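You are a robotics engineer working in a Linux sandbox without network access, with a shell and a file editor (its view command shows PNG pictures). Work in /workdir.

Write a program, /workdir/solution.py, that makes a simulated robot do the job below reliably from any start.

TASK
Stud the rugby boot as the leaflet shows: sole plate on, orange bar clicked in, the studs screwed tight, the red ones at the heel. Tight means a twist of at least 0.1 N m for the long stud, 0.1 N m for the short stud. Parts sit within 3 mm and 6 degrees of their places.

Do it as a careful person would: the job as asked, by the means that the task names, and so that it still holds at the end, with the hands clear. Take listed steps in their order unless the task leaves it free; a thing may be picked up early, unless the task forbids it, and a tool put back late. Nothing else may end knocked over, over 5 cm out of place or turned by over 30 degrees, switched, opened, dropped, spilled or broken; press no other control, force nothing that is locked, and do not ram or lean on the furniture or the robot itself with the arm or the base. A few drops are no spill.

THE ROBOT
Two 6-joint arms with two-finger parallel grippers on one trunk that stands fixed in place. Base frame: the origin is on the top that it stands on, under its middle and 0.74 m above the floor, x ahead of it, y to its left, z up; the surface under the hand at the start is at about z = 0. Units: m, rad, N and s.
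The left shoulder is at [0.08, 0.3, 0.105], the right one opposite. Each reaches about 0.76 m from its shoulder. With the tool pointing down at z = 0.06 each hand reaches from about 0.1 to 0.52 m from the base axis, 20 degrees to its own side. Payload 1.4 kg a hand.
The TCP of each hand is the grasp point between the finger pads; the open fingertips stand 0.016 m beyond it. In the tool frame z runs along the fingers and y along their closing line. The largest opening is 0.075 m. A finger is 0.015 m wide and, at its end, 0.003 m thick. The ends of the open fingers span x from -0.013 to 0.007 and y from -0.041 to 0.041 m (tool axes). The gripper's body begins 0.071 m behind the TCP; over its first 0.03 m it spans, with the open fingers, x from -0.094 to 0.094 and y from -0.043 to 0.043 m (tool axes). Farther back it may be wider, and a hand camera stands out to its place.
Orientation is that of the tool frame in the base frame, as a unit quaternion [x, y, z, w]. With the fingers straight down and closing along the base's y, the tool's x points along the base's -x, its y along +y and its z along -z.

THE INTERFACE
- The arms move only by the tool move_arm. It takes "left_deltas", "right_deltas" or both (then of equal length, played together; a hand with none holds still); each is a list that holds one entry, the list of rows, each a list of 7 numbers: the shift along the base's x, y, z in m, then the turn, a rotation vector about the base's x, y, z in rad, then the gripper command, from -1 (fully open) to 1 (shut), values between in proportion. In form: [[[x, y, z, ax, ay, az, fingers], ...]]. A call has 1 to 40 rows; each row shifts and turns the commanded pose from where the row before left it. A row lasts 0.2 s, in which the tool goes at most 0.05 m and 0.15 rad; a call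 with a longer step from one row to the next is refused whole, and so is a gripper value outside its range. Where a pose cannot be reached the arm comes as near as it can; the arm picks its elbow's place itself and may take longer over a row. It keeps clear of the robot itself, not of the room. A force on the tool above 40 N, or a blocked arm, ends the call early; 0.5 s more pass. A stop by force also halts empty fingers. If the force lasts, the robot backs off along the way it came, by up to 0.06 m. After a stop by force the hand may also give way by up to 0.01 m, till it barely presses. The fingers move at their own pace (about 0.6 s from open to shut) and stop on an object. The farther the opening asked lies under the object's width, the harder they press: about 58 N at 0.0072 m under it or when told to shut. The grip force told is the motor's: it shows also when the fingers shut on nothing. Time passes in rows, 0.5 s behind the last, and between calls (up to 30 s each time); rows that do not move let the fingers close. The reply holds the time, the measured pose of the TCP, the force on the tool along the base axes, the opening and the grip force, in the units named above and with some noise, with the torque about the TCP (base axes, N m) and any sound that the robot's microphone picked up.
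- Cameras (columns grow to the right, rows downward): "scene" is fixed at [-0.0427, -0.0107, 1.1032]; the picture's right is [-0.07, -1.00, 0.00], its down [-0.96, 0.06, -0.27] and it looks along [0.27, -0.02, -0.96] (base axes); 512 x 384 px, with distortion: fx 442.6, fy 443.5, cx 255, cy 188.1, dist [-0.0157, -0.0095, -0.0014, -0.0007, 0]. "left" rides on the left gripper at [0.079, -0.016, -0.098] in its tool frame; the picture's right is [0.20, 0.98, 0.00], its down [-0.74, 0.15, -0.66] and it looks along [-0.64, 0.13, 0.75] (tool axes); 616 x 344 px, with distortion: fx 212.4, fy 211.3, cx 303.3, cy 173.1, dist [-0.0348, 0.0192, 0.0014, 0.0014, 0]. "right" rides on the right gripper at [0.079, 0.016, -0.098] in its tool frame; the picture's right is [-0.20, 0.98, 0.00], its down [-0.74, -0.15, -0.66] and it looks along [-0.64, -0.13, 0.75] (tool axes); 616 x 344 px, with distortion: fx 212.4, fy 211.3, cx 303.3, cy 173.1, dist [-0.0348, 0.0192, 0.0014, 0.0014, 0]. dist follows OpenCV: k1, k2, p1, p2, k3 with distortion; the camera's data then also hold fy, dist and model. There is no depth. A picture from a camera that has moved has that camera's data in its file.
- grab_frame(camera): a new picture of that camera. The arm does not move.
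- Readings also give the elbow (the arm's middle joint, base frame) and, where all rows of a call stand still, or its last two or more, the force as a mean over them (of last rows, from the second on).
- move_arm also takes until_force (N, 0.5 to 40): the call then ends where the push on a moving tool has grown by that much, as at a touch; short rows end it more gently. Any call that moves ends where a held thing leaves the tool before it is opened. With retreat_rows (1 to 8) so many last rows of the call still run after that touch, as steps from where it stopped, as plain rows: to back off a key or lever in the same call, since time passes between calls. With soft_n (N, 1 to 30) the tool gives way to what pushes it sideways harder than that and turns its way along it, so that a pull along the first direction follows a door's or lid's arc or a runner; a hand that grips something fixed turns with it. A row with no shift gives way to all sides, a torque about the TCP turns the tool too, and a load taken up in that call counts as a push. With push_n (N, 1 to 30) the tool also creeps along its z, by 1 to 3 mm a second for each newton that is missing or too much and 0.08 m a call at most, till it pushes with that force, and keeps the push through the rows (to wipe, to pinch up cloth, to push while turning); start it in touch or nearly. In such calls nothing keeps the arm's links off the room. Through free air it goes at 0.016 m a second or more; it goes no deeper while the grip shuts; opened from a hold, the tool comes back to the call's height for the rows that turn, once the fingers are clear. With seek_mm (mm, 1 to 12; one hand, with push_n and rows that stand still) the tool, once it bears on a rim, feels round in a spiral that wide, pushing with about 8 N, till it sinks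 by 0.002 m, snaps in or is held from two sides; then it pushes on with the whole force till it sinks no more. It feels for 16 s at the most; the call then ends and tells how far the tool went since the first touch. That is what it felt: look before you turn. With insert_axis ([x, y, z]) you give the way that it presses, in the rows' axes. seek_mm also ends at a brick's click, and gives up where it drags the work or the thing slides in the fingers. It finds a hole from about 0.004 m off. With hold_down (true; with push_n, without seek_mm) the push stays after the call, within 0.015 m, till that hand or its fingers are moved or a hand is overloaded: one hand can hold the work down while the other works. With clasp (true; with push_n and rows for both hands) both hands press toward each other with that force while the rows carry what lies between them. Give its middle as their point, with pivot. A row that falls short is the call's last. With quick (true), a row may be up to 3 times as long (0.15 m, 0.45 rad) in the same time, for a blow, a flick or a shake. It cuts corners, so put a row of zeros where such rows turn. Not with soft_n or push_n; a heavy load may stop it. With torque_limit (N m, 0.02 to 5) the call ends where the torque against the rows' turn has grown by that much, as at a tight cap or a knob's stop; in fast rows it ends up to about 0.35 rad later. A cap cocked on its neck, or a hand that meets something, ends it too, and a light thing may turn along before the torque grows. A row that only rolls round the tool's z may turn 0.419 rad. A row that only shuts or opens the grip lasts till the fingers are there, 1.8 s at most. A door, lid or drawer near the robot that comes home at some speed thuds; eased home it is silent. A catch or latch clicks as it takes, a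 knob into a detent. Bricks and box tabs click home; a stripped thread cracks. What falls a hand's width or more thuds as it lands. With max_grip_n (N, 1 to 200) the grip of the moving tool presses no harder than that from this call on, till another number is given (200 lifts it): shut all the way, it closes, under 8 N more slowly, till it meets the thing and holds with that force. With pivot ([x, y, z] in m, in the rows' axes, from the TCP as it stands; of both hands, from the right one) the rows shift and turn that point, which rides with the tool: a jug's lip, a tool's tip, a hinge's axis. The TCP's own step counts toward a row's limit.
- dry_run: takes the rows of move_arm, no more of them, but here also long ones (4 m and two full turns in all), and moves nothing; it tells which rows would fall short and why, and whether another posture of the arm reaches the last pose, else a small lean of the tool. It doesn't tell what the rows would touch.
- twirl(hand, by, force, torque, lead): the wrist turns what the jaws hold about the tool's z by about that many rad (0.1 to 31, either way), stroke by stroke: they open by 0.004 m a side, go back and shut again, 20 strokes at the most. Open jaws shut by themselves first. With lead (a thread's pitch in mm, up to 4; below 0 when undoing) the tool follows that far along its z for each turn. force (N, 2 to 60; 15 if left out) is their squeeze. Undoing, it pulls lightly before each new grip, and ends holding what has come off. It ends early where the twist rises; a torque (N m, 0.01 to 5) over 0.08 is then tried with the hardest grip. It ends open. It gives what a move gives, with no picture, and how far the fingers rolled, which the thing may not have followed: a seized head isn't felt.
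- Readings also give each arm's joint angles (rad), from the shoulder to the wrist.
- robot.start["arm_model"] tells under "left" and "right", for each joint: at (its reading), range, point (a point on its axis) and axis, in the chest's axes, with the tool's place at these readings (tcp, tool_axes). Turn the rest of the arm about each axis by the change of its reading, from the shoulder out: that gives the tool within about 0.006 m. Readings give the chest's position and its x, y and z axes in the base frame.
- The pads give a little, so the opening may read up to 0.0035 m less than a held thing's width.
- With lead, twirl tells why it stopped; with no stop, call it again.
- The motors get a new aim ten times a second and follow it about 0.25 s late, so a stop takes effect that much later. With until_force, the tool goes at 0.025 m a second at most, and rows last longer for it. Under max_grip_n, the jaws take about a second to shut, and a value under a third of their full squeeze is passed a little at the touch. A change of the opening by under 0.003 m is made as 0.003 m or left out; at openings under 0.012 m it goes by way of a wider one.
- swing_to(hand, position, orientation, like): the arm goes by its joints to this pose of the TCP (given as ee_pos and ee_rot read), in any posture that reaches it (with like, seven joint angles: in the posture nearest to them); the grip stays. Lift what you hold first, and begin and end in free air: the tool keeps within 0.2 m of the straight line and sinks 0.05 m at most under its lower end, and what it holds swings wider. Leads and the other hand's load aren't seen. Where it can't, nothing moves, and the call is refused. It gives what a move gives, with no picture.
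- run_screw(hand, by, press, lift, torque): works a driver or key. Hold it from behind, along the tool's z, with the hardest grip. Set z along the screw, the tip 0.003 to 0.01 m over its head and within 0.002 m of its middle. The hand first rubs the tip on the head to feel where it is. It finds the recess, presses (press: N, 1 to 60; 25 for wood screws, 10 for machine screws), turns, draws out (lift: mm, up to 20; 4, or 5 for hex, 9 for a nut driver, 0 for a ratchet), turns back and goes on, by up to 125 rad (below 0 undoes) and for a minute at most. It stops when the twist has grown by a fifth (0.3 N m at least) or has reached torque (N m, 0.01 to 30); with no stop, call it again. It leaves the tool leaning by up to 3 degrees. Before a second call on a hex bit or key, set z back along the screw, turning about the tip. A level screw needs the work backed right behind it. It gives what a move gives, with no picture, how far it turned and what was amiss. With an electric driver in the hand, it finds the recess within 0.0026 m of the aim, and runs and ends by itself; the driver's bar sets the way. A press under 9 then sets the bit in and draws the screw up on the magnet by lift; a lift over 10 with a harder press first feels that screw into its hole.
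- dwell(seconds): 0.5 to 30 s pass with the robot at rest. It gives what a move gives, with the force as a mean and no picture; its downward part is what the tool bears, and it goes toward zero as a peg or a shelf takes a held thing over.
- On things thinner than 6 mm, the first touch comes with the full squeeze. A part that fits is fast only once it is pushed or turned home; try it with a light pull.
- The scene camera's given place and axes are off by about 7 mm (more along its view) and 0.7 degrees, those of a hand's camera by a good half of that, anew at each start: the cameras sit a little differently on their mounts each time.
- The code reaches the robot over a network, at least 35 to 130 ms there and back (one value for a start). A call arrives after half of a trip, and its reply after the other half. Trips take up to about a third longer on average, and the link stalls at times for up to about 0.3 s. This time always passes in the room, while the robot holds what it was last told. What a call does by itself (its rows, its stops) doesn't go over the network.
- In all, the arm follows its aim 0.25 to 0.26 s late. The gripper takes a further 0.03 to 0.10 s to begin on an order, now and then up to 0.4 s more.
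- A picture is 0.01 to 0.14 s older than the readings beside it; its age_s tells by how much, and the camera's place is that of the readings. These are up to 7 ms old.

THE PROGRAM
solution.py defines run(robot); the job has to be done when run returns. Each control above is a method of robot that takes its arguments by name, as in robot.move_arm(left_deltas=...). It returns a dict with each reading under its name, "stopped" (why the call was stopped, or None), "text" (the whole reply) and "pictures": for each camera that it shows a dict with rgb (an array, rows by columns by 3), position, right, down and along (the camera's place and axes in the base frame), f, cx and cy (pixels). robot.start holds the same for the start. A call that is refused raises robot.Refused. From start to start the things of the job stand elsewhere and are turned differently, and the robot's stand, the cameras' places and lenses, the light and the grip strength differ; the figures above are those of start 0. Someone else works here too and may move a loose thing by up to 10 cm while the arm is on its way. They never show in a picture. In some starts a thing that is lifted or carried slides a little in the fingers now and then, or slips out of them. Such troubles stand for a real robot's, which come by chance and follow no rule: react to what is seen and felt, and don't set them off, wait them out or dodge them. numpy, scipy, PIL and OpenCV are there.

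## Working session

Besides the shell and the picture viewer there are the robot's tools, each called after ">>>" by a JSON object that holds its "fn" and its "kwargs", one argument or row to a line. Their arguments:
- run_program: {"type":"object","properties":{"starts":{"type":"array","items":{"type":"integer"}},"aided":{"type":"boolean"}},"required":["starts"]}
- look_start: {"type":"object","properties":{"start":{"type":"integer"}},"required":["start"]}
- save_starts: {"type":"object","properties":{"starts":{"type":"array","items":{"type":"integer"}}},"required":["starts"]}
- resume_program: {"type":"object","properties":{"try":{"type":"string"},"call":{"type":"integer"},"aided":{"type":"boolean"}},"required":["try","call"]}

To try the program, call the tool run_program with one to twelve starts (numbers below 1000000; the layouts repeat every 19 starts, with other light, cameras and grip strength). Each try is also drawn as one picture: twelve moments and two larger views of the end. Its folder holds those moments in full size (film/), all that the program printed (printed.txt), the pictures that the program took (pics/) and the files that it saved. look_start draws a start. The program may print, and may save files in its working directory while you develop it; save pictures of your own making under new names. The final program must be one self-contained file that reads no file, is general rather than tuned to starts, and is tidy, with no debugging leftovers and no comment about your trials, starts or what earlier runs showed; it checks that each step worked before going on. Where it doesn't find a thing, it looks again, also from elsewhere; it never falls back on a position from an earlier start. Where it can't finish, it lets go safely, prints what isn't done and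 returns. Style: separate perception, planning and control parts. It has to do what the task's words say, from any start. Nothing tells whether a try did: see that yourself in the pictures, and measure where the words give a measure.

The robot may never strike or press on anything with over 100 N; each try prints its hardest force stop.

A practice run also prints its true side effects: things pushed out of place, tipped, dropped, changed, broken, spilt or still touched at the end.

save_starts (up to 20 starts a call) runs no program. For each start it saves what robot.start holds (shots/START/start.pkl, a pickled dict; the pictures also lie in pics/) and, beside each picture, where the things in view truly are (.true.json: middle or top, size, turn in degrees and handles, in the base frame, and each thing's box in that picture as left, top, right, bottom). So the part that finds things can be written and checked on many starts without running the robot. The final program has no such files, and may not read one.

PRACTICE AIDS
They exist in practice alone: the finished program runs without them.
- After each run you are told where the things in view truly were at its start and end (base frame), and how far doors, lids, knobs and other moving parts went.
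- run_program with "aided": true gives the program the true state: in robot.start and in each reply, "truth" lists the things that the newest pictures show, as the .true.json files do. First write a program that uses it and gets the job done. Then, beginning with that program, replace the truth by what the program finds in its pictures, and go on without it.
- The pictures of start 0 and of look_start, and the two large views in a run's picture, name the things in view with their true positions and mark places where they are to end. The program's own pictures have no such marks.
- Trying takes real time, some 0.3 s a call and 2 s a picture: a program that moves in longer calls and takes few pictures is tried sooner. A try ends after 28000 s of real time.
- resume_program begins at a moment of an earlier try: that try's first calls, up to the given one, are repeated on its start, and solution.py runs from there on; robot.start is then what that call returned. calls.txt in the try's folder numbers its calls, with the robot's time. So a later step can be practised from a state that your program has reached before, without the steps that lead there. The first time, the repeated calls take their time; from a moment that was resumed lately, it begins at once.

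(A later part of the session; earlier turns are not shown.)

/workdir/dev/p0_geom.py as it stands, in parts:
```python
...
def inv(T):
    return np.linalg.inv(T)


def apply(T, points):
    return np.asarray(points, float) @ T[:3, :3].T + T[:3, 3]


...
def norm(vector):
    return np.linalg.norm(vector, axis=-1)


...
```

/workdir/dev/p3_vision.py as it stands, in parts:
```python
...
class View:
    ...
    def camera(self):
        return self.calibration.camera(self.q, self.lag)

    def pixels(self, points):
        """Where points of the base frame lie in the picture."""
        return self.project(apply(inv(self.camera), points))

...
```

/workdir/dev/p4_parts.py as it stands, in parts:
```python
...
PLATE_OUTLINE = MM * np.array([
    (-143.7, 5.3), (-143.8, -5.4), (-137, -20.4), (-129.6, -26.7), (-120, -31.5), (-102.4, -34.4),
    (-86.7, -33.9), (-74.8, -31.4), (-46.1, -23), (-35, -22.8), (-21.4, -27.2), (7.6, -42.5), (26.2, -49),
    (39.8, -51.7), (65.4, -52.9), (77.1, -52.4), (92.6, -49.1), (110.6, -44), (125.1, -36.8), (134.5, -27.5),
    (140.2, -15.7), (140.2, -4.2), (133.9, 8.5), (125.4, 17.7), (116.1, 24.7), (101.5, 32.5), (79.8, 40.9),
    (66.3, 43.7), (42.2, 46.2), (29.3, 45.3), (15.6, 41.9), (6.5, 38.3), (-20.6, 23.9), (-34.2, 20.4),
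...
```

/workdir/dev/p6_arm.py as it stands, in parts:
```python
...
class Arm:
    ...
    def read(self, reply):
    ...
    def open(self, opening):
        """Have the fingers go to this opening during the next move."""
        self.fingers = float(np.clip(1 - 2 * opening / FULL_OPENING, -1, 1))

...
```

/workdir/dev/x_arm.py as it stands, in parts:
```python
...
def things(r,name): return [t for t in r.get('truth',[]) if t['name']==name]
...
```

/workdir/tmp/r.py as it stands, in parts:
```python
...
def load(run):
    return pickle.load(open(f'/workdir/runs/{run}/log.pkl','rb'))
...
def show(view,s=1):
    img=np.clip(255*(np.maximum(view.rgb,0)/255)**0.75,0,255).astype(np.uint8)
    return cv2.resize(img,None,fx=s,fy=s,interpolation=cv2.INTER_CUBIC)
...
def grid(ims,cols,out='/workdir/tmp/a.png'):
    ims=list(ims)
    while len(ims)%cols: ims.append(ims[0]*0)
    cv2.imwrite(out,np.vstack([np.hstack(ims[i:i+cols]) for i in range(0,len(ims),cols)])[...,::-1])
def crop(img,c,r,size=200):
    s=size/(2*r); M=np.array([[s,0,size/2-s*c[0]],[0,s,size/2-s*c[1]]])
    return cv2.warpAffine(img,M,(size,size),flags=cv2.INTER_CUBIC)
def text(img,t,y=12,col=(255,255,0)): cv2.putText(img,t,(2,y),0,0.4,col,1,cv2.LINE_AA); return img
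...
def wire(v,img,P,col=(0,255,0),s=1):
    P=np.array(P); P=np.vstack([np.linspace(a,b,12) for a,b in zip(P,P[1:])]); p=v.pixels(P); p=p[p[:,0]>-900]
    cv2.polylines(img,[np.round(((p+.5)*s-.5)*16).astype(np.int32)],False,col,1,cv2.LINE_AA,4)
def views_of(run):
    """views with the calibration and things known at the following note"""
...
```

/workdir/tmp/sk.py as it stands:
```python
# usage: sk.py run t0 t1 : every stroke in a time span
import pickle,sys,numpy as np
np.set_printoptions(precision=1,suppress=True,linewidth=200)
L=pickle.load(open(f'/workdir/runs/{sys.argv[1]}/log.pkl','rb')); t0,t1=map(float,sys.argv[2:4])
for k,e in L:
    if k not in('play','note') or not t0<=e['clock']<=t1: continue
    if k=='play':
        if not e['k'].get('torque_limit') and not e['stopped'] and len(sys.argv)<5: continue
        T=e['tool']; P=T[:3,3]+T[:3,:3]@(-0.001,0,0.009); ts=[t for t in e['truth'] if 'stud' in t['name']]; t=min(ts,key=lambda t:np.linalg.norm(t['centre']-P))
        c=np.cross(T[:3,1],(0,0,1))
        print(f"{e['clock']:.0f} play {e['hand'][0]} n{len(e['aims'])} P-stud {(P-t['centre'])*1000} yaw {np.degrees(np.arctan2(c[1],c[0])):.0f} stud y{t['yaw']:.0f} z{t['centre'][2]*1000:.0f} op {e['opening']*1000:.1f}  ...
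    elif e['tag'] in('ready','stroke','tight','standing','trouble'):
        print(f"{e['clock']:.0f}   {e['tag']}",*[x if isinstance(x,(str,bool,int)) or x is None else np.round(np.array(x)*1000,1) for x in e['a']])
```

>>> {"fn": "run_program", "kwargs": {
  "starts": [21,40,26,48,41,44,47],
  "aided": true
}}

```text
start 21: the program ran to its end; ended at 734 s after 301 calls; force stops 0; side effects: none; picture: runs/040_start21/film.png
truly, at the start (base frame, m): sole plate middle [0.735, -0.157, 0.015], turned -112.0 degrees; torsion bar middle [0.491, 0.121, 0.007], turned -107.0 degrees; long stud middle [0.287, -0.16, 0.009], turned 162.0 degrees; long stud middle [0.071, 0.113, 0.009], turned 52.0 degrees; short stud middle [0.265, 0.177, 0.009], turned 69.0 degrees; short stud middle [0.197, 0.115, 0.02], turned -153.0 degrees; short stud middle [0.225, -0.153, 0.009], turned -15.0 degrees; short stud middle [0.071, -0.045, 0.009], turned -123.0 degrees; leaflet middle [0.383, -0.396, 0.133], turned -179.0 degrees; stud holder middle [0.209, 0.091, 0.008], turned -153.0 degrees; sole plate rest middle [0.738, -0.158, 0.006], turned -112.0 degrees
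truly, at the end (base frame, m): sole plate middle [0.4, -0.066, 0.14], turned 180.0 degrees; torsion bar middle [0.491, 0.121, 0.007], turned -107.0 degrees; long stud middle [0.287, -0.16, 0.009], turned 162.0 degrees; long stud middle [0.071, 0.113, 0.009], turned 52.0 degrees; short stud middle [0.363, -0.037, 0.148], turned 79.0 degrees; short stud middle [0.197, 0.114, 0.02], turned -153.0 degrees; short stud middle [0.225, -0.153, 0.009], turned -15.0 degrees; short stud middle [0.071, -0.045, 0.009], turned -123.0 degrees; leaflet middle [0.383, -0.396, 0.133], turned -179.0 degrees; stud holder middle [0.208, 0.09, 0.008], turned -153.0 degrees; sole plate rest middle [0.738, -0.158, 0.006], turned -112.0 degrees
floor -0.6 lean 0.61
25:1.2>0.7 | 200:2.4>1.2 | 25:3.6>3.4 | 200:2.5>2.2 | 25:4.7>4.0 | 200:4.0>3.9 | 25:5.5>4.4 | 200:4.9>4.7 | 25:7.7>7.3 | 200:7.9>16.3 POP | 25:7.2>3.0 | 200:7.0>7.2
0.37/16.1/81 0.42/16.8/80 0.41/17.1/80 0.38/17.8/80 0.33/18.2/79 0.30/18.2/79 0.25/18.2/79 0.13/12.3/79
None

start 40: the program ran to its end; ended at 623 s after 278 calls; force stops 0; side effects: none; picture: runs/040_start40/film.png
truly, at the start (base frame, m): sole plate middle [0.735, -0.157, 0.015], turned -112.0 degrees; torsion bar middle [0.491, 0.121, 0.007], turned -107.0 degrees; long stud middle [0.287, -0.16, 0.009], turned 162.0 degrees; long stud middle [0.071, 0.113, 0.009], turned 52.0 degrees; short stud middle [0.265, 0.177, 0.009], turned 69.0 degrees; short stud middle [0.197, 0.115, 0.02], turned -153.0 degrees; short stud middle [0.225, -0.153, 0.009], turned -15.0 degrees; leaflet middle [0.383, -0.396, 0.133], turned -179.0 degrees; stud holder middle [0.209, 0.091, 0.008], turned -153.0 degrees; sole plate rest middle [0.738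, -0.158, 0.006], turned -112.0 degrees
truly, at the end (base frame, m): sole plate middle [0.4, -0.066, 0.14], turned 180.0 degrees; torsion bar middle [0.491, 0.121, 0.007], turned -107.0 degrees; long stud middle [0.287, -0.16, 0.009], turned 162.0 degrees; long stud middle [0.071, 0.113, 0.009], turned 52.0 degrees; short stud middle [0.363, -0.097, 0.148], turned 98.0 degrees; short stud middle [0.197, 0.114, 0.02], turned -153.0 degrees; short stud middle [0.225, -0.153, 0.009], turned -15.0 degrees; leaflet middle [0.383, -0.396, 0.133], turned -179.0 degrees; stud holder middle [0.208, 0.09, 0.008], turned -153.0 degrees; sole plate rest middle [0.738, -0.158, 0.006], turned -112.0 degrees
floor 1.0 lean 0.70
25:1.8>1.1 | 200:2.0>1.0 | 25:3.9>3.3 | 200:3.6>3.2 | 25:5.0>4.0 | 200:7.7>17.8 POP | 25:4.5>3.8 | 200:7.0>5.8 | 25:6.1>5.7 | 200:9.5>25.8 POP | 25:8.5>6.1 | 200:8.0>7.3
0.38/16.3/99 0.42/16.6/99 0.38/17.0/99 0.39/17.8/98 0.32/17.8/98 0.34/18.1/98 0.13/13.3/98 stopped in row 4 (left hand): the held t
None

start 26: the program ran to its end; ended at 194 s after 77 calls; force stops 0; side effects: none; picture: runs/040_start26/film.png
truly, at the start (base frame, m): sole plate middle [0.512, 0.452, 0.015], turned -15.0 degrees; torsion bar middle [0.382, 0.372, 0.007], turned 158.0 degrees; long stud middle [0.226, 0.018, 0.022], turned -135.0 degrees; long stud middle [0.168, -0.101, 0.009], turned 126.0 degrees; short stud middle [0.221, 0.143, 0.009], turned 73.0 degrees; short stud middle [0.167, 0.106, 0.009], turned -176.0 degrees; short stud middle [0.259, -0.049, 0.009], turned -148.0 degrees; short stud middle [0.156, -0.221, 0.009], turned -43.0 degrees; sole plate rest middle [0.513, 0.456, 0.006], turned -15.0 degrees; leaflet middle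 [0.551, -0.039, 0.133], turned -138.0 degrees; stud holder middle [0.169, 0.0, 0.008], turned -135.0 degrees
truly, at the end (base frame, m): sole plate middle [0.466, 0.536, 0.012], turned -10.0 degrees; torsion bar middle [0.382, 0.372, 0.007], turned 158.0 degrees; long stud middle [0.226, 0.018, 0.022], turned -135.0 degrees; long stud middle [0.168, -0.101, 0.009], turned 126.0 degrees; short stud middle [0.221, 0.143, 0.009], turned 73.0 degrees; short stud middle [0.167, 0.106, 0.009], turned -176.0 degrees; short stud middle [0.259, -0.049, 0.009], turned -148.0 degrees; short stud middle [0.156, -0.221, 0.009], turned -43.0 degrees; sole plate rest middle [0.505, 0.458, 0.006], turned -18.0 degrees

start 48: the program ran to its end; ended at 588 s after 267 calls; force stops 0; side effects: none; picture: runs/040_start48/film.png
truly, at the start (base frame, m): sole plate middle [0.418, 0.365, 0.015], turned 28.0 degrees; torsion bar middle [0.189, 0.168, 0.007], turned -121.0 degrees; long stud middle [0.252, -0.069, 0.009], turned 122.0 degrees; long stud middle [0.415, -0.436, 0.009], turned 85.0 degrees; short stud middle [0.156, -0.198, 0.009], turned -120.0 degrees; short stud middle [0.347, -0.28, 0.02], turned -90.0 degrees; short stud middle [0.494, -0.345, 0.009], turned 71.0 degrees; sole plate rest middle [0.417, 0.368, 0.006], turned 28.0 degrees; stud holder middle [0.32, -0.28, 0.008], turned -90.0 degrees; leaflet middle [0.651, -0.037, 0.133], turned -78.0 degrees
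truly, at the end (base frame, m): sole plate middle [0.367, 0.0, 0.14], turned -90.0 degrees; torsion bar middle [0.189, 0.168, 0.007], turned -121.0 degrees; long stud middle [0.252, -0.069, 0.009], turned 122.0 degrees; long stud middle [0.415, -0.436, 0.009], turned 85.0 degrees; short stud middle [0.2, -0.111, 0.009], turned -66.0 degrees; short stud middle [0.156, -0.198, 0.009], turned -120.0 degrees; short stud middle [0.347, -0.28, 0.02], turned -90.0 degrees; short stud middle [0.338, -0.097, 0.148], turned -157.0 degrees; stud holder middle [0.32, -0.28, 0.008], turned -90.0 degrees; leaflet middle [0.651, -0.037, 0.133], turned -78.0 degrees; sole plate rest middle [0.417, 0.368, 0.006], turned 28.0 degrees
floor -0.4 lean 0.52
25:1.4>0.8 | 200:1.6>1.8 | 25:3.9>3.9 | 200:5.4>5.3 | 25:4.5>4.4 | 200:5.9>5.5 | 25:5.7>5.9 | 200:6.7>6.5 | 25:7.8>6.8 | 200:8.0>17.2 POP | 25:7.1>7.2 | 200:8.1>18.9 POP
0.39/16.3/-156 0.40/16.7/-156 0.38/17.5/-157 0.29/18.1/-157 0.32/18.2/-157 0.24/18.2/-157 0.17/18.2/-157 0.13/18.1/-157
None

start 41: the program ran to its end; ended at 609 s after 273 calls; force stops 0; side effects: none; picture: runs/040_start41/film.png
truly, at the start (base frame, m): sole plate middle [0.325, 0.363, 0.015], turned -4.0 degrees; torsion bar middle [0.275, 0.244, 0.007], turned 114.0 degrees; long stud middle [0.41, -0.227, 0.022], turned -98.0 degrees; long stud middle [0.223, -0.198, 0.009], turned 78.0 degrees; short stud middle [0.117, 0.033, 0.009], turned -153.0 degrees; short stud middle [0.402, -0.279, 0.02], turned -98.0 degrees; short stud middle [0.394, -0.33, 0.02], turned -98.0 degrees; stud holder middle [0.375, -0.275, 0.008], turned -98.0 degrees; sole plate rest middle [0.325, 0.366, 0.006], turned -4.0 degrees; leaflet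 middle [0.674, 0.044, 0.133], turned -93.0 degrees
truly, at the end (base frame, m): sole plate middle [0.366, 0.05, 0.14], turned -90.0 degrees; long stud middle [0.41, -0.227, 0.022], turned -98.0 degrees; long stud middle [0.223, -0.198, 0.009], turned 78.0 degrees; short stud middle [0.388, -0.047, 0.148], turned 177.0 degrees; short stud middle [0.402, -0.279, 0.02], turned -98.0 degrees; short stud middle [0.394, -0.33, 0.02], turned -98.0 degrees; stud holder middle [0.375, -0.275, 0.008], turned -98.0 degrees; leaflet middle [0.674, 0.044, 0.133], turned -93.0 degrees
floor 0.9 lean 0.61
25:2.6>1.1 | 200:3.8>3.9 | 25:2.7>2.2 | 200:4.0>4.1 | 25:5.9>5.2 | 200:4.6>5.1 | 25:5.7>5.9 | 200:4.9>4.7 | 25:5.9>5.8 | 200:6.4>6.8 | 25:9.9>12.0 | 200:7.0>25.9 POP
0.42/17.0/177 0.38/17.7/177 0.29/18.0/177 0.28/18.2/177 0.25/18.5/177 0.17/18.2/177 0.14/18.0/177 0.11/17.5/177
None

start 44: the program ran to its end; ended at 603 s after 269 calls; force stops 0; side effects: none; picture: runs/040_start44/film.png
truly, at the start (base frame, m): sole plate middle [0.347, 0.271, 0.015], turned 0.0 degrees; long stud middle [0.347, -0.228, 0.022], turned -90.0 degrees; long stud middle [0.146, -0.289, 0.009], turned -117.0 degrees; short stud middle [0.248, -0.106, 0.009], turned -77.0 degrees; short stud middle [0.157, -0.342, 0.009], turned -36.0 degrees; short stud middle [0.439, -0.242, 0.009], turned 122.0 degrees; short stud middle [0.473, -0.424, 0.009], turned -108.0 degrees; sole plate rest middle [0.347, 0.274, 0.006], turned 0.0 degrees; stud holder middle [0.32, -0.28, 0.008], turned -90.0 degrees; leaflet middle [0.717, -0.013, 0.133], turned -84.0 degrees
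truly, at the end (base frame, m): sole plate middle [0.367, 0.0, 0.14], turned -90.0 degrees; long stud middle [0.347, -0.228, 0.022], turned -90.0 degrees; long stud middle [0.146, -0.289, 0.009], turned -117.0 degrees; short stud middle [0.248, -0.106, 0.009], turned -77.0 degrees; short stud middle [0.157, -0.342, 0.009], turned -36.0 degrees; short stud middle [0.337, -0.037, 0.148], turned -159.0 degrees; short stud middle [0.473, -0.424, 0.009], turned -108.0 degrees; stud holder middle [0.32, -0.28, 0.008], turned -90.0 degrees; sole plate rest middle [0.347, 0.274, 0.006], turned 0.0 degrees; leaflet middle [0.717, -0.013, 0.133], turned -84.0 degrees
floor 0.0 lean 0.52
25:1.1>1.0 | 200:1.2>1.4 | 25:3.4>2.7 | 200:3.4>3.5 | 25:5.3>5.4 | 200:3.8>3.7 | 25:6.1>4.8 | 200:6.5>6.3 | 25:7.1>7.5 | 200:10.1>10.5 | 25:7.2>7.3 | 200:8.0>8.6
0.35/16.1/-155 0.47/16.5/-157 0.37/17.2/-158 0.37/17.6/-158 0.33/18.0/-158 0.31/18.3/-159 0.25/18.3/-159 0.21/18.3/-159
None

start 47: the program ran to its end; ended at 627 s after 277 calls; force stops 0; side effects: none; picture: runs/040_start47/film.png
truly, at the start (base frame, m): sole plate middle [0.291, 0.404, 0.015], turned -7.0 degrees; torsion bar middle [0.319, 0.226, 0.007], turned 96.0 degrees; long stud middle [0.541, -0.187, 0.009], turned -54.0 degrees; long stud middle [0.205, -0.254, 0.009], turned 99.0 degrees; short stud middle [0.227, -0.069, 0.009], turned -124.0 degrees; short stud middle [0.293, -0.23, 0.02], turned -90.0 degrees; short stud middle [0.347, -0.23, 0.02], turned -90.0 degrees; short stud middle [0.452, -0.301, 0.009], turned 2.0 degrees; stud holder middle [0.32, -0.23, 0.008], turned -90.0 degrees; sole plate rest middle [0.291, 0.407, 0.006], turned -7.0 degrees; leaflet middle [0.728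, 0.129, 0.133], turned -92.0 degrees
truly, at the end (base frame, m): sole plate middle [0.366, 0.05, 0.14], turned -90.0 degrees; torsion bar middle [0.319, 0.226, 0.007], turned 96.0 degrees; long stud middle [0.541, -0.187, 0.009], turned -54.0 degrees; long stud middle [0.205, -0.254, 0.009], turned 99.0 degrees; short stud middle [0.148, -0.011, 0.009], turned -158.0 degrees; short stud middle [0.293, -0.23, 0.02], turned -90.0 degrees; short stud middle [0.347, -0.23, 0.02], turned -90.0 degrees; short stud middle [0.397, 0.013, 0.148], turned -146.0 degrees; stud holder middle [0.32, -0.23, 0.008], turned -90.0 degrees; sole plate rest middle [0.291, 0.407, 0.006], turned -7.0 degrees; leaflet middle [0.728, 0.129, 0.133], turned -92.0 degrees
floor 0.6 lean 0.52
25:1.3>1.2 | 200:2.4>2.2 | 25:2.4>3.1 | 200:7.2>7.1 | 25:8.5>9.3 | 200:6.4>6.0 | 25:5.5>5.4 | 200:2.4>4.1 | 25:10.9>11.5 | 200:7.1>6.9 | 25:11.7>12.1 POP | 200:6.1>6.2
0.41/16.3/-144 0.39/16.8/-144 0.41/17.3/-145 0.32/18.0/-145 0.31/18.2/-145 0.31/18.2/-146 0.23/18.2/-146 0.16/18.0/-146
None
```

```bash
cd /workdir; python tmp/n.py 040_start26 | cut -c1-200; python tmp/n.py 040_start21,040_start40 plan "at part" gripped "in hand" plate trouble| cut -c1-200; for s in 21 40 48 41 44 47; do python tmp/sk.py 040_start$s 0 2000 | grep -B4 "  tight" | grep -v ready | cut -c1-170| grep -v "  stroke"; done; python tmp/rd.py 040
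```

```text
== 040_start26
87 plan: plate[511, 453, 17] y-15 t0 s0 L m0.23 25>25 ST [344, 447]  || [512, 452, 15] y-15 t0
99 at part: plate[511, 453, 17] y-15 t0 s0 0.4 [1.9,0.7,1.6]  || [512, 452, 15] y-15 t0
101 gripped: 42.8  || [513, 454, 15] y-14 t0
105 trouble: it slipped from the fingers  || [434, 476, 14] y-39 t4
112 overview: plate  || [434, 476, 14] y-39 t4
164 plan: plate[437, 476, 16] y-39 t4 s0 L m0.36 -24>-20  || [434, 476, 14] y-39 t4
184 at part: plate[436, 476, 17] y-39 t4 s0 0.9 [0.8,0.0,-0.4]  || [434, 476, 14] y-39 t4
186 gripped: 45.4  || [434, 477, 14] y-37 t2
187 trouble: it slipped from the fingers  || [466, 536, 12] y-10 t7
== 040_start21
91 plan: plate[740, -161, 17] y-112 t0 s0 R m0.09 45>45 ST [359, 69]  || [735, -157, 15] y-112 t0
104 at part: plate[740, -161, 17] y-112 t0 s0 0.7 [1.7,-0.3,2.5]  || [739, -158, 15] y-113 t0
106 gripped: 46.5  || [736, -156, 15] y-112 t0
133 plan: plate[360, 148, 4] y-60 t0 s0 R m0.31 40>40  || [353, 148, 3] y-60 t0
159 at part: plate[359, 148, 4] y-60 t0 s0 1.2 [1.0,-0.4,-0.1]  || [353, 148, 3] y-60 t0
161 gripped: 43.0  || [354, 150, 3] y-60 t0
169 in hand: plate T[0.3, 0.1, -0.0][0.1, -0.3, 0.4] 0.9  || [399, -67, 186] y-179 t2
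178 plate off: [-0.5,-0.9,-0.3] [0.0,-0.1,-0.2,-0.4,-0.3,-0.5] True  || [400, -66, 140] y-180 t0
187 plan: short[268, 177, 8] y69 t105 s31 L m0.74 -30>75  || [265, 177, 9] y69 t106
196 at part: short[267, 176, 8] y70 t105 s40 0.6 [0.5,-0.2,-0.2]  || [265, 177, 9] y69 t106
197 gripped: 18.2  || [264, 177, 9] y68 t106
206 in hand: short T[0.2, 0.0, 0.2][0.7, -0.2, 0.2] 40.3  || [363, -36, 181] y121 t1
548 trouble: stopped in row 16 (left hand): the held thing left the tool; the commanded pose is now the measured one  || [363, -37, 148] y87 t0
577 trouble: stopped in row 16 (left hand): the held thing left the tool; the commanded pose is now the measured one  || [363, -37, 148] y87 t0
== 040_start40
91 plan: plate[737, -159, 17] y-112 t0 s0 R m0.17 45>45 ST [541, -203]  || [735, -157, 15] y-112 t0
106 at part: plate[737, -159, 17] y-112 t0 s0 0.4 [3.3,0.6,2.1]  || [740, -155, 15] y-111 t0
108 gripped: 46.2  || [738, -156, 15] y-112 t0
124 plan: plate[603, -154, 5] y-111 t0 s0 R m0.48 45>45  || [602, -152, 3] y-111 t0
137 at part: plate[603, -154, 5] y-111 t0 s0 0.5 [1.7,0.5,0.1]  || [602, -152, 3] y-111 t0
138 gripped: 42.9  || [603, -152, 3] y-110 t0
145 in hand: plate T[-1.0, -0.1, 0.1][0.1, -0.2, 0.4] 0.9  || [397, -69, 192] y-180 t1
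158 plate off: [0.1,-0.4,-0.8] [-0.9,-0.9,-0.7,-0.8,-0.6,-0.7] True  || [400, -66, 140] y180 t0
163 plan: short[264, 179, 8] y69 t105 s42 L m0.73 -30>75  || [265, 177, 9] y69 t106
182 at part: short[262, 178, 8] y69 t105 s41 1.1 [2.1,0.1,0.2]  || [265, 177, 9] y69 t106
182 gripped: 18.1  || [263, 177, 9] y62 t106
192 in hand: short T[0.4, 0.0, -0.9][0.9, 0.2, 0.8] 45.3  || [362, -96, 181] y112 t1
476 trouble: the fingers missed the stud  || [363, -97, 148] y107 t0
622 play l n9 P-stud [ 2.3 -3.2  7.6] yaw -68 stud y86 z148 op 16.4 F [-0.1  0.2 -0.2] M [ 0.  4. -6.] stopped in row 7 (left hand): the torque grew by the amount asked; 
623 play l n7 P-stud [ 2.4 -3.4  7.7] yaw -69 stud y86 z148 op 16.4 F [ 4.2 -4.1  3.9] M [5. 3. 1.] stopped in row 4 (left hand): the torque grew by the amount asked; the
623   tight True 365.0
514 play l n17 P-stud [-3.  -0.4  7.7] yaw -49 stud y106 z148 op 16.3 F [ 0.4 -0.6  0.3] M [-4.  0. -7.] stopped in row 10 (left hand): the torque grew by the amount aske
516 play l n7 P-stud [-3.  -0.6  7.3] yaw -50 stud y106 z148 op 16.3 F [-0.5  0.4 -0.1] M [-5. -7.  2.] stopped in row 4 (left hand): the torque grew by the amount asked;
516   tight True 534.4
460 play r n17 P-stud [6.4 1.1 6.8] yaw 58 stud y-149 z148 op 16.3 F [-2.6 -0.8  0. ] M [-6. -6. -3.] stopped in row 4 (right hand): the torque grew by the amount asked; 
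464 play r n7 P-stud [6.6 2.1 6.8] yaw 49 stud y-151 z148 op 17.3 F [7.  1.5 3. ] M [-4.  5. 39.] None
464   tight False 218.8
--
474 play r n17 P-stud [6.3 0.7 5.1] yaw 55 stud y-152 z148 op 16.3 F [-2.6 -0.5  0. ] M [  0. -10.   0.] stopped in row 5 (right hand): the torque grew by the amount aske
476 play r n7 P-stud [5.5 2.1 5.1] yaw 54 stud y-152 z148 op 16.5 F [ 0.  -1.   1.5] M [-3. -6.  7.] stopped in row 3 (right hand): the torque grew by the amount asked; t
476   tight True 120.5
495 play l n16 P-stud [-11.9   3.9   5.3] yaw -38 stud y177 z148 op 16.3 F [-2.2  2.8 -0.3] M [-6. -5. -4.] stopped in row 9 (left hand): the torque grew by the amount as
496 play l n7 P-stud [-11.8   4.6   5.6] yaw -40 stud y177 z148 op 16.5 F [-0.1  0.4  0.7] M [-5. -6. -4.] stopped in row 4 (left hand): the torque grew by the amount ask
496   tight True 512.3
488 play r n17 P-stud [-1.4 -3.4  8.2] yaw 57 stud y-150 z148 op 16.1 F [-1.  -0.3 -0.4] M [ 5. -4. -8.] stopped in row 6 (right hand): the torque grew by the amount aske
489 play r n7 P-stud [-1.3 -3.7  8.3] yaw 56 stud y-151 z148 op 16.1 F [-1.2 -0.5  1. ] M [ 3. -7. -2.] stopped in row 4 (right hand): the torque grew by the amount asked
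489   tight True 259.0
510 play r n17 P-stud [-6.4 -4.9  6.6] yaw 68 stud y-140 z148 op 16.3 F [-4.8 -1.8  0.2] M [-1. -7. -5.] stopped in row 4 (right hand): the torque grew by the amount aske
512 play r n7 P-stud [-6.8 -4.2  6.9] yaw 67 stud y-140 z148 op 16.3 F [-0.2 -0.5  0.3] M [-3. -6.  2.] stopped in row 4 (right hand): the torque grew by the amount asked
512   tight True 74.0
start21 41 first z mean -0.6 sd 0.6 min -2.0 max 0.4 xy rms 0.9 n3 0 | end z [-1.3 -0.9  0.   0.7  1.3] | Mz [ 7.  10.  12.  15.4 16. ]
start40 36 first z mean -0.1 sd 0.7 min -2.3 max 1.1 xy rms 0.9 n3 0 | end z [-1.9 -1.3 -0.3  0.6  4.5] | Mz [ 8.   9.6 13.  16.  17. ]
start41 36 first z mean 0.2 sd 0.7 min -1.7 max 1.4 xy rms 0.9 n3 0 | end z [-2.4 -1.5 -0.5  0.8  5. ] | Mz [ 6.   7.6 11.  14.4 15. ]
start44 35 first z mean -0.5 sd 0.6 min -1.7 max 0.6 xy rms 1.0 n3 0 | end z [-1.1 -0.8 -0.1  0.7  1.4] | Mz [ 6.   7.6 10.  12.7 16. ]
start47 36 first z mean -0.8 sd 0.8 min -2.8 max 0.4 xy rms 1.0 n3 0 | end z [-0.8 -0.7  0.4  1.4  1.7] | Mz [ 8.   9.6 12.  15.  17. ]
start48 37 first z mean -0.2 sd 0.5 min -1.8 max 0.9 xy rms 0.9 n3 0 | end z [-2.  -0.9 -0.2  0.5  0.8] | Mz [ 6.   7.  10.5 14.3 15. ]
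18 corrections
-9 -3 0 after z 
-3 -2 8 after z [-2.6 -1.9 -1.   0.6  1.6]
-2 0 8 after z [-2.9 -2.6 -1.5 -0.   0.3]
0 2 2 after z [0.3 0.5 1.  1.6 1.7]
2 3 0 after z 
3 9 0 after z 
end-start z [-1.9 -1.5 -0.9  0.2  1.2  1.8  4.9]
```

View /workdir/runs/040_start26/film.png

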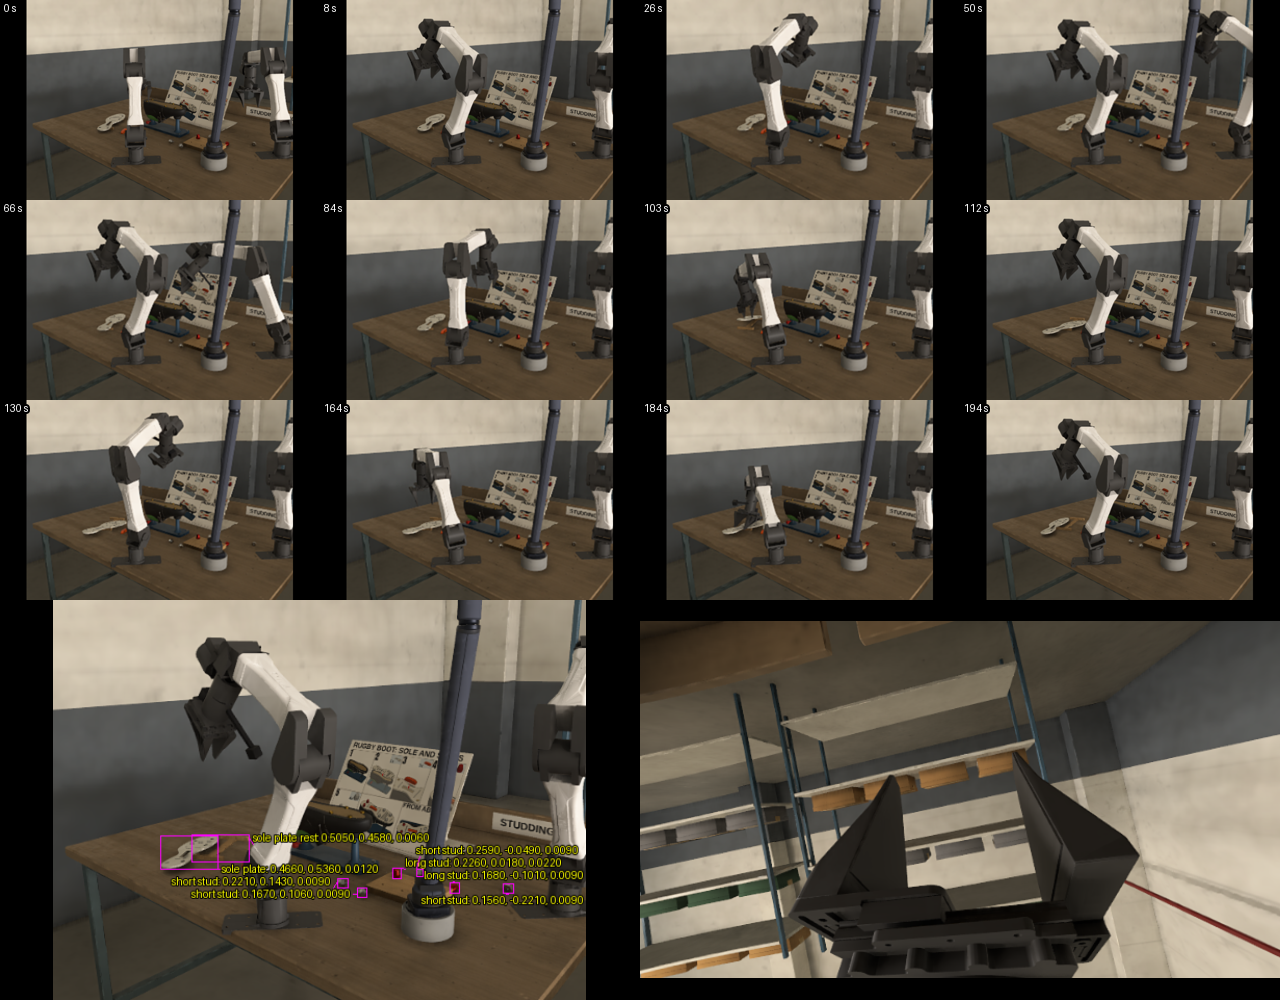

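```bash
cd /workdir; cat > tmp/w1.py <<'EOF'
exec(open('/workdir/tmp/r.py').read())
V=views_of('039_start38'); ims=[]
for v in V:
    if 40<v.clock<125 and hasattr(v,'things'):
        B=v.things['boot']; c=v.pixels(apply(B,(-0.04,0,0)))
        if 60<c[0]<560 and 40<c[1]<300 and norm(v.camera[:3,3]-B[:3,3])<0.3:
            img=show(v,3); img=np.clip(255*(img/255.)**0.6,0,255).astype(np.uint8); wire(v,img,apply(B,np.c_[PLATE_OUTLINE,np.full(len(PLATE_OUTLINE),-0.005)]),s=3)
            ims.append(text(crop(img,c*3,260,420),'%.0f'%v.clock))
grid(ims[:6],3)
EOF
python tmp/w1.py; python - <<'EOF'
import pickle,glob,numpy as np
for f in sorted(glob.glob('/workdir/runs/03[89]*/log.pkl')):
    L=pickle.load(open(f,'rb')); o=[]
    for k,e in L:
        if k=='note' and e['tag']=='at part' and e['a'][0]['kind'] in('plate','bar'): o.append('%s %.1f'%(e['a'][0]['kind'],e['a'][2][2]*1000))
        if k=='note' and e['tag']=='in hand' and e['a'][0] in('plate','bar'): o.append('(%.1f)'%((np.linalg.inv(e['a'][1])@e['a'][2])[2,3]*1000))
    print(f.split('/')[-2],*o)
EOF
```

```text
038_start13 plate 1.1 (-0.1) bar -0.6 (0.1)
038_start15 plate 0.7 (-0.4) bar 1.0 (-0.8)
038_start16 plate -2.4 (-1.9) bar -0.9 (-0.8)
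038_start17 plate 0.3 plate 0.8 (0.3) bar -0.4 bar 0.7 (-1.2) (-0.3)
038_start18 plate 0.7 (-0.5) bar 0.9 bar -2.2 (-0.2)
038_start19 plate 1.4 (-0.5) bar 0.6 (-0.7)
038_start22 plate -0.6 (-1.2) bar -1.4 (-0.6)
038_start29 plate -0.5 (-0.2) bar 0.6 (0.4)
038_start6 plate -1.0 (-0.2) bar -0.5 (0.1)
038_start7 plate 0.2 plate 0.3
039_start20 plate -0.6 plate -0.3 (1.1) bar 0.3 (0.3)
039_start21
039_start23 plate 0.2 plate -0.9 (-0.5) bar -0.3 (-0.4)
039_start24 plate 0.4 (-0.2) bar 0.5 bar -0.9 (0.3)
039_start26 plate -0.8 plate -1.3 (-0.5) bar -0.7 (-0.6)
039_start27 plate -0.9 plate -1.5 (-0.4) bar 0.9 (-0.1)
039_start31 plate -0.2 plate -0.8 (-0.4) bar 0.3 bar 0.8 (-0.7)
039_start35 plate 0.3 (-0.6) bar 1.4 (-1.6)
039_start36 plate -0.8 plate -1.2 (-0.4) bar 0.4 bar 1.1 (1.2)
039_start37 plate 0.2 (-0.7) bar -0.5 bar -0.8 (0.7)
039_start38 plate 0.3 (-3.9) bar -0.3 (0.1)
039_start48 plate -0.0 (-0.8) bar -0.4 (-1.5) (-0.7) (0.8)
```

View /workdir/tmp/a.png

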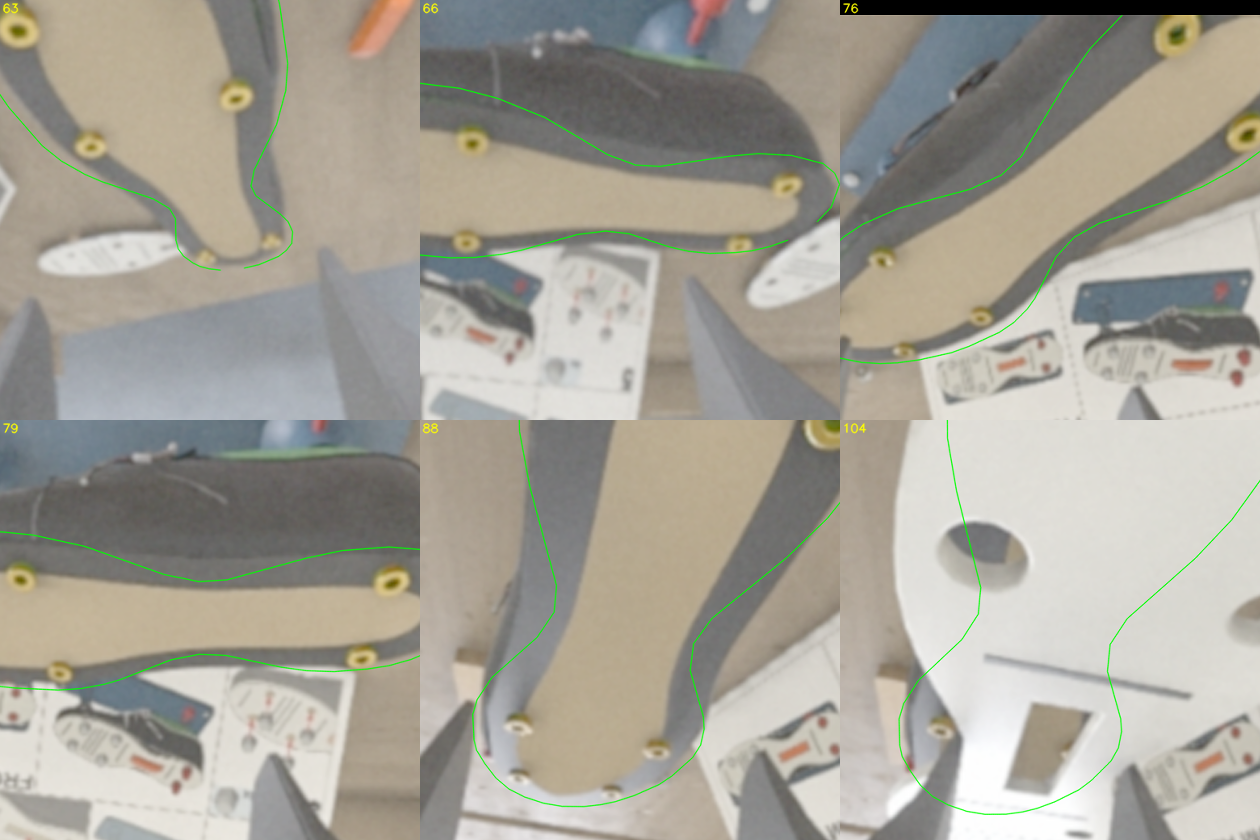

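```bash
cd /workdir; cat > tmp/pk.py <<'EOF'
# usage: pk.py run t0 t1 name : tip corner vs planned take and the thing's truth
import pickle,sys,numpy as np
np.set_printoptions(precision=1,suppress=True,linewidth=200)
L=pickle.load(open(f'/workdir/runs/{sys.argv[1]}/log.pkl','rb')); t0,t1=map(float,sys.argv[2:4])
for k,e in L:
    if k not in('play','note') or not t0<=e['clock']<=t1: continue
    if k=='play':
        T=e['tool']; P=T[:3,3]+T[:3,:3]@(0.005,0,0.0168); ts=[t for t in e['truth'] if sys.argv[4] in t['name'] and 'rest' not in t['name']]; t=min(ts,key=lambda t:np.linalg.norm(t['centre']-P))
        print(f"{e['clock']:.1f} {e['hand'][0]} n{len(e['aims'])} tip {P*1000} truth {np.array(t['centre'])*1000} y{t['yaw']:.0f} t{t['tilt']} op {e['opening']*1000:.1f} F {np.array(e['force'])} aim-q {np.round((e['aim']-e['q'])*1000).astype(int)} {str(e['stopped'] or '')[:50]}")
    else: print('   ',e['tag'])
EOF
python tmp/pk.py 040_start21 96 110 plate; python tmp/pk.py 040_start40 98 111 plate;  python tmp/pk.py 040_start26 93 106 plate; python tmp/sk.py 040_start21 525 624 | cut -c1-170; python tmp/sk.py 040_start40 455 520 | cut -c1-170
```

```text
96.4 r n0 tip [ 643.3 -194.7   86.9] truth [ 735. -157.   15.] y-112 t0 op 56.0 F [-12.3  -2.2  -2.3] aim-q [  7  24 -15 -17   7 -11] 
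98.9 r n8 tip [ 688.6 -210.1   56.8] truth [ 735. -157.   15.] y-112 t0 op 56.0 F [-13.5  -3.6  -1.4] aim-q [  5  28 -22  18 -18 -11] 
100.5 r n3 tip [ 688.  -210.4   17.5] truth [ 741. -157.   15.] y-114 t0 op 56.0 F [11.8  2.5  2.1] aim-q [  5 -22  24 -16 -12   1] 
101.4 r n1 tip [ 688.4 -209.5   15.7] truth [ 740. -158.   15.] y-114 t0 op 56.0 F [14.1  3.4  1.5] aim-q [ -1 -24  12  13   0 -10] 
102.4 r n1 tip [ 688.2 -209.4   15.5] truth [ 740. -158.   15.] y-114 t0 op 56.0 F [ 4.2  0.5 -0.6] aim-q [ -2 -33  21   0  -1  17] 
103.4 r n1 tip [ 687.9 -209.6   15.8] truth [ 740. -158.   15.] y-114 t0 op 56.0 F [ 5.2  1.4 -0.7] aim-q [ -3 -40  25  -2   0  19] 
104.4 r n1 tip [ 688.6 -210.2   15.2] truth [ 739. -158.   15.] y-113 t0 op 56.0 F [16.   4.8  1.6] aim-q [ -3 -27   9   2  14  16] 
    at part
105.9 r n0 tip [ 688.7 -210.4   16. ] truth [ 736. -156.   15.] y-112 t0 op 46.5 F [2.4 0.2 0.1] aim-q [ -1 -23   3   7  10  12] 
    gripped
107.7 r n5 tip [ 684.7 -214.1   52.3] truth [ 732. -161.   50.] y-112 t1 op 46.5 F [-16.7  -3.6  -3.8] aim-q [ -5  12  -4 -15   0   3] 
98.7 r n8 tip [ 685.5 -210.2   55.8] truth [ 735. -157.   15.] y-112 t0 op 55.9 F [-15.3  -5.7  -2.8] aim-q [  5  27 -19  15 -10 -14] 
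100.2 r n3 tip [ 685.4 -208.4   17.5] truth [ 741. -155.   15.] y-112 t0 op 56.2 F [14.4  3.3  3.9] aim-q [  6 -14  11  -6  13 -13] 
101.2 r n1 tip [ 685.  -208.4   17.7] truth [ 741. -155.   15.] y-112 t0 op 55.9 F [ 1.1 -0.7 -2. ] aim-q [  4 -14  -7   4  17  12] 
102.1 r n1 tip [ 685.  -208.    17.8] truth [ 741. -155.   15.] y-112 t0 op 55.9 F [ 5.3  1.  -0.6] aim-q [  4 -18  -3   2  17  -1] 
103.1 r n1 tip [ 685.1 -207.9   17.9] truth [ 741. -155.   15.] y-112 t0 op 55.9 F [ 2.7 -0.5 -0.9] aim-q [  3 -21  -3   2   5 -14] 
104.2 r n2 tip [ 685.8 -207.9   17.8] truth [ 741. -155.   15.] y-111 t0 op 55.9 F [14.1  3.4  2.8] aim-q [  3 -14  13  -7   4  -2] 
105.2 r n1 tip [ 687.7 -207.6   15.1] truth [ 741. -155.   15.] y-111 t0 op 55.9 F [2.8 0.  3. ] aim-q [  3  29   3  26   7 -13] 
106.1 r n1 tip [ 687.9 -207.    14.9] truth [ 740. -155.   15.] y-111 t0 op 55.9 F [15.4  4.3  1.4] aim-q [  3 -11  -4  29  16   6] 
    at part
107.6 r n0 tip [ 688.1 -206.6   15.6] truth [ 738. -156.   15.] y-112 t0 op 46.2 F [14.1  4.1  2.3] aim-q [ 3 -8 -9 34 14  6] 
    gripped
109.6 r n6 tip [ 683.3 -207.8   46.3] truth [ 733. -157.   44.] y-112 t2 op 46.2 F [-17.7  -4.5  -4. ] aim-q [  2  25 -38   8   5  -3] 
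95.9 l n10 tip [469.4 462.   44.6] truth [512. 452.  15.] y-15 t0 op 69.9 F [9.5 3.  1.2] aim-q [  5 -24   6  -9 -14  -9] 
97.2 l n2 tip [468.5 462.7  19.8] truth [512. 452.  15.] y-15 t0 op 69.9 F [ 0.7 -1.2  2. ] aim-q [  7  19   4 -14  -4  -8] 
98.2 l n1 tip [470.8 463.8  20.7] truth [512. 452.  15.] y-15 t0 op 69.9 F [-3.1 -1.4 -1. ] aim-q [  0   6 -11 -14   0   0] 
99.3 l n2 tip [472.1 464.2  14.6] truth [512. 452.  15.] y-15 t0 op 69.9 F [ 0.1 -0.6  4. ] aim-q [ 1 24  4 -5 -2  7] 
    at part
100.8 l n0 tip [472.1 464.1  14.6] truth [513. 454.  15.] y-14 t0 op 42.8 F [-0.6 -0.9  2.9] aim-q [ 1 24  4 -5 -2  7] 
    gripped
102.5 l n5 tip [472.1 463.6  47.9] truth [510. 454.  37.] y-14 t13 op 42.8 F [ 0.6  0.3 -5. ] aim-q [  2 -24 -31  19  -2  -1] 
105.0 l n15 tip [352.8 470.7  77.6] truth [434. 476.  14.] y-39 t4 op 0.0 F [-0.2 -0.2 -0.2] aim-q [0 0 0 0 0 0] it slipped from the fingers
    trouble
105.9 l n0 tip [352.9 470.6  77.5] truth [434. 476.  14.] y-39 t4 op 27.9 F [0.2 0.8 0.1] aim-q [0 0 0 0 0 0] 
530 play l n17 P-stud [ 4.2 -8.   8.2] yaw -79 stud y88 z148 op 16.4 F [-8.5  1.9  0.2] M [-6. -6. 31.] None
530   stroke 38 [ 1.2 -6.8  1.3] 16.4 9.5 False
533   ready 39 [-0.1  0.2 -0.3]
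540 play l n17 P-stud [ 3.8 -6.8  7.4] yaw -79 stud y87 z148 op 17.1 F [-8.8  3.   1.5] M [  2. -12.  31.] None
540   stroke 39 [ 0.9 -5.6  0.5] 17.1 13.8 False
542   ready 40 [ 0.2  0.4 -0.4]
548 play l n17 P-stud [ 0.1  5.1 17. ] yaw -75 stud y87 z148 op 0.0 F [ 0.1 -0.5 -0.9] M [ 8.  4. -3.] stopped in row 16 (left hand): the held thing left the tool; the co
548   trouble stopped in row 16 (left hand): the held thing left the tool; the commanded pose is now the measured one
566   ready 40 [ 0.2  0.3 -2.5]
571   ready 40 [-0.9  0.2 -1. ]
577 play l n16 P-stud [ 0.9  4.  17.8] yaw -77 stud y87 z148 op 0.0 F [ 3.1 -1.9  2.4] M [ 2.  9. -9.] stopped in row 16 (left hand): the held thing left the tool; the co
577   trouble stopped in row 16 (left hand): the held thing left the tool; the commanded pose is now the measured one
594   ready 40 [-0.2 -1.1 -2. ]
599   ready 40 [-1.   0.9 -2.9]
604   ready 40 [-1.4 -0.2 -2.6]
610   ready 40 [-0.4  0.6 -1.6]
616 play l n17 P-stud [ 2.8 -1.   5.7] yaw -78 stud y86 z148 op 17.5 F [-8.3  3.3 -0.5] M [-2. -2. 37.] None
616   stroke 40 [ 0.   0.1 -1.3] 17.5 35.6 False
618   ready 41 [ 1.2 -0.7  0. ]
622 play l n9 P-stud [ 2.3 -3.2  7.6] yaw -68 stud y86 z148 op 16.4 F [-0.1  0.2 -0.2] M [ 0.  4. -6.] stopped in row 7 (left hand): the torque grew by the amount asked; 
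622   stroke 41 [-0.5 -2.1  0.6] 16.4 210.8 True
623 play l n7 P-stud [ 2.4 -3.4  7.7] yaw -69 stud y86 z148 op 16.4 F [ 4.2 -4.1  3.9] M [5. 3. 1.] stopped in row 4 (left hand): the torque grew by the amount asked; the
623   tight True 365.0
458 play l n16 P-stud [-0.9 -0.   6.7] yaw -80 stud y-169 z148 op 15.9 F [-7.9  6.7  0.3] M [ 0. -5. 12.] None
458   stroke 33 [-0.  -0.1 -0.3] 15.9 6.0 False
461   ready 34 [-0.2 -0.1 -0.5]
466 play l n17 P-stud [-0.8  0.   6.1] yaw -80 stud y131 z148 op 16.3 F [-8.6  6.7  0.1] M [ 3.  0. 11.] None
466   stroke 34 [ 0.1 -0.  -0.9] 16.3 7.4 False
469   ready 35 [0.2 0.1 1.1]
476 play l n17 P-stud [-2.2  5.5 11.4] yaw -79 stud y107 z148 op 11.8 F [-7.6  7.4 -2.6] M [-4. -7. 16.] None
476   stroke 35 [-1.3  5.4  4.5] 11.8 13.6 False
476   trouble the fingers missed the stud
495   ready 35 [-1.8  2.1 -2.3]
500   ready 35 [ 1.1 -3.   1.6]
505   ready 35 [ 1.9 -3.4  1.7]
511   ready 35 [ 0.3 -0.4  0.3]
514 play l n17 P-stud [-3.  -0.4  7.7] yaw -49 stud y106 z148 op 16.3 F [ 0.4 -0.6  0.3] M [-4.  0. -7.] stopped in row 10 (left hand): the torque grew by the amount aske
514   stroke 35 [-2.  -0.6  0.7] 16.3 547.2 True
516 play l n7 P-stud [-3.  -0.6  7.3] yaw -50 stud y106 z148 op 16.3 F [-0.5  0.4 -0.1] M [-5. -7.  2.] stopped in row 4 (left hand): the torque grew by the amount asked;
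516   tight True 534.4
```

```bash
cd /workdir; cat > tmp/sl.py <<'EOF'
import pickle,glob,sys,numpy as np
from scipy.spatial.transform import Rotation
for pre in sys.argv[1:]:
  for f in sorted(glob.glob(f'/workdir/runs/{pre}*/log.pkl')):
    L=pickle.load(open(f,'rb')); o=[]; n=0; tg=0; first=False; kind=None
    for k,e in L:
        if k!='note': continue
        a=e['a']
        if e['tag']=='at part': kind=a[0]['kind']; z=a[2][2]*1000
        if e['tag']=='gripped': n+=1; tg=e['clock']; first=True
        if e['tag']=='in hand' and a[2] is not None and first:
            D=np.linalg.inv(a[1])@a[2]; d=np.linalg.norm(D[:3,3])*1000; r=np.degrees(np.linalg.norm(Rotation.from_matrix(D[:3,:3]).as_rotvec()[:2])); first=False
            if d>2.8 or r>5: o.append(f"{a[0]}@{e['clock']:.0f} {(D[:3,3]*1000).round(1).tolist()} {r:.0f}deg")
        if e['tag']=='trouble' and 'slipped' in a[0]: o.append(f"SLIP {kind}@{e['clock']:.0f} (+{e['clock']-tg:.0f}s z{z:.1f})")
    if o: print(f.split('/')[-2],n,*o,sep=' | ')
EOF
python tmp/sl.py 030 033 038 039 040
```

```text
030_start10 | 10 | SLIP long@199 (+5s z0.8) | SLIP short@650 (+2s z0.7) | short@1140 [1.0, 0.4, -3.9] 0deg
033_start5 | 11 | bar@182 [-1.6, -0.1, 0.1] 14deg | short@536 [-0.5, 0.2, -0.6] 5deg
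038_start17 | 13 | bar@222 [0.2, 0.1, -1.2] 9deg
038_start18 | 11 | long@370 [-0.4, 0.2, -0.8] 7deg
038_start19 | 12 | short@638 [0.1, 0.3, -3.3] 3deg
038_start6 | 10 | short@548 [-0.3, -0.0, -1.2] 5deg
039_start23 | 13 | short@1937 [1.1, -0.0, -3.0] 1deg
039_start26 | 14 | short@2484 [0.5, -0.0, -5.3] 0deg
039_start35 | 12 | short@1883 [0.3, 0.0, -4.6] 2deg
039_start38 | 12 | plate@104 [-0.8, -0.2, -3.9] 4deg | short@1947 [0.3, 0.1, -3.6] 1deg
039_start48 | 10 | bar@146 [0.5, 0.2, -1.5] 9deg
040_start26 | 2 | SLIP plate@105 (+4s z1.6) | SLIP plate@187 (+2s z-0.4)
040_start41 | 3 | plate@108 [-0.3, -0.2, -6.1] 6deg
040_start44 | 3 | plate@110 [0.0, 0.3, -5.3] 7deg
040_start47 | 3 | plate@108 [-1.6, 0.6, -6.7] 8deg
```

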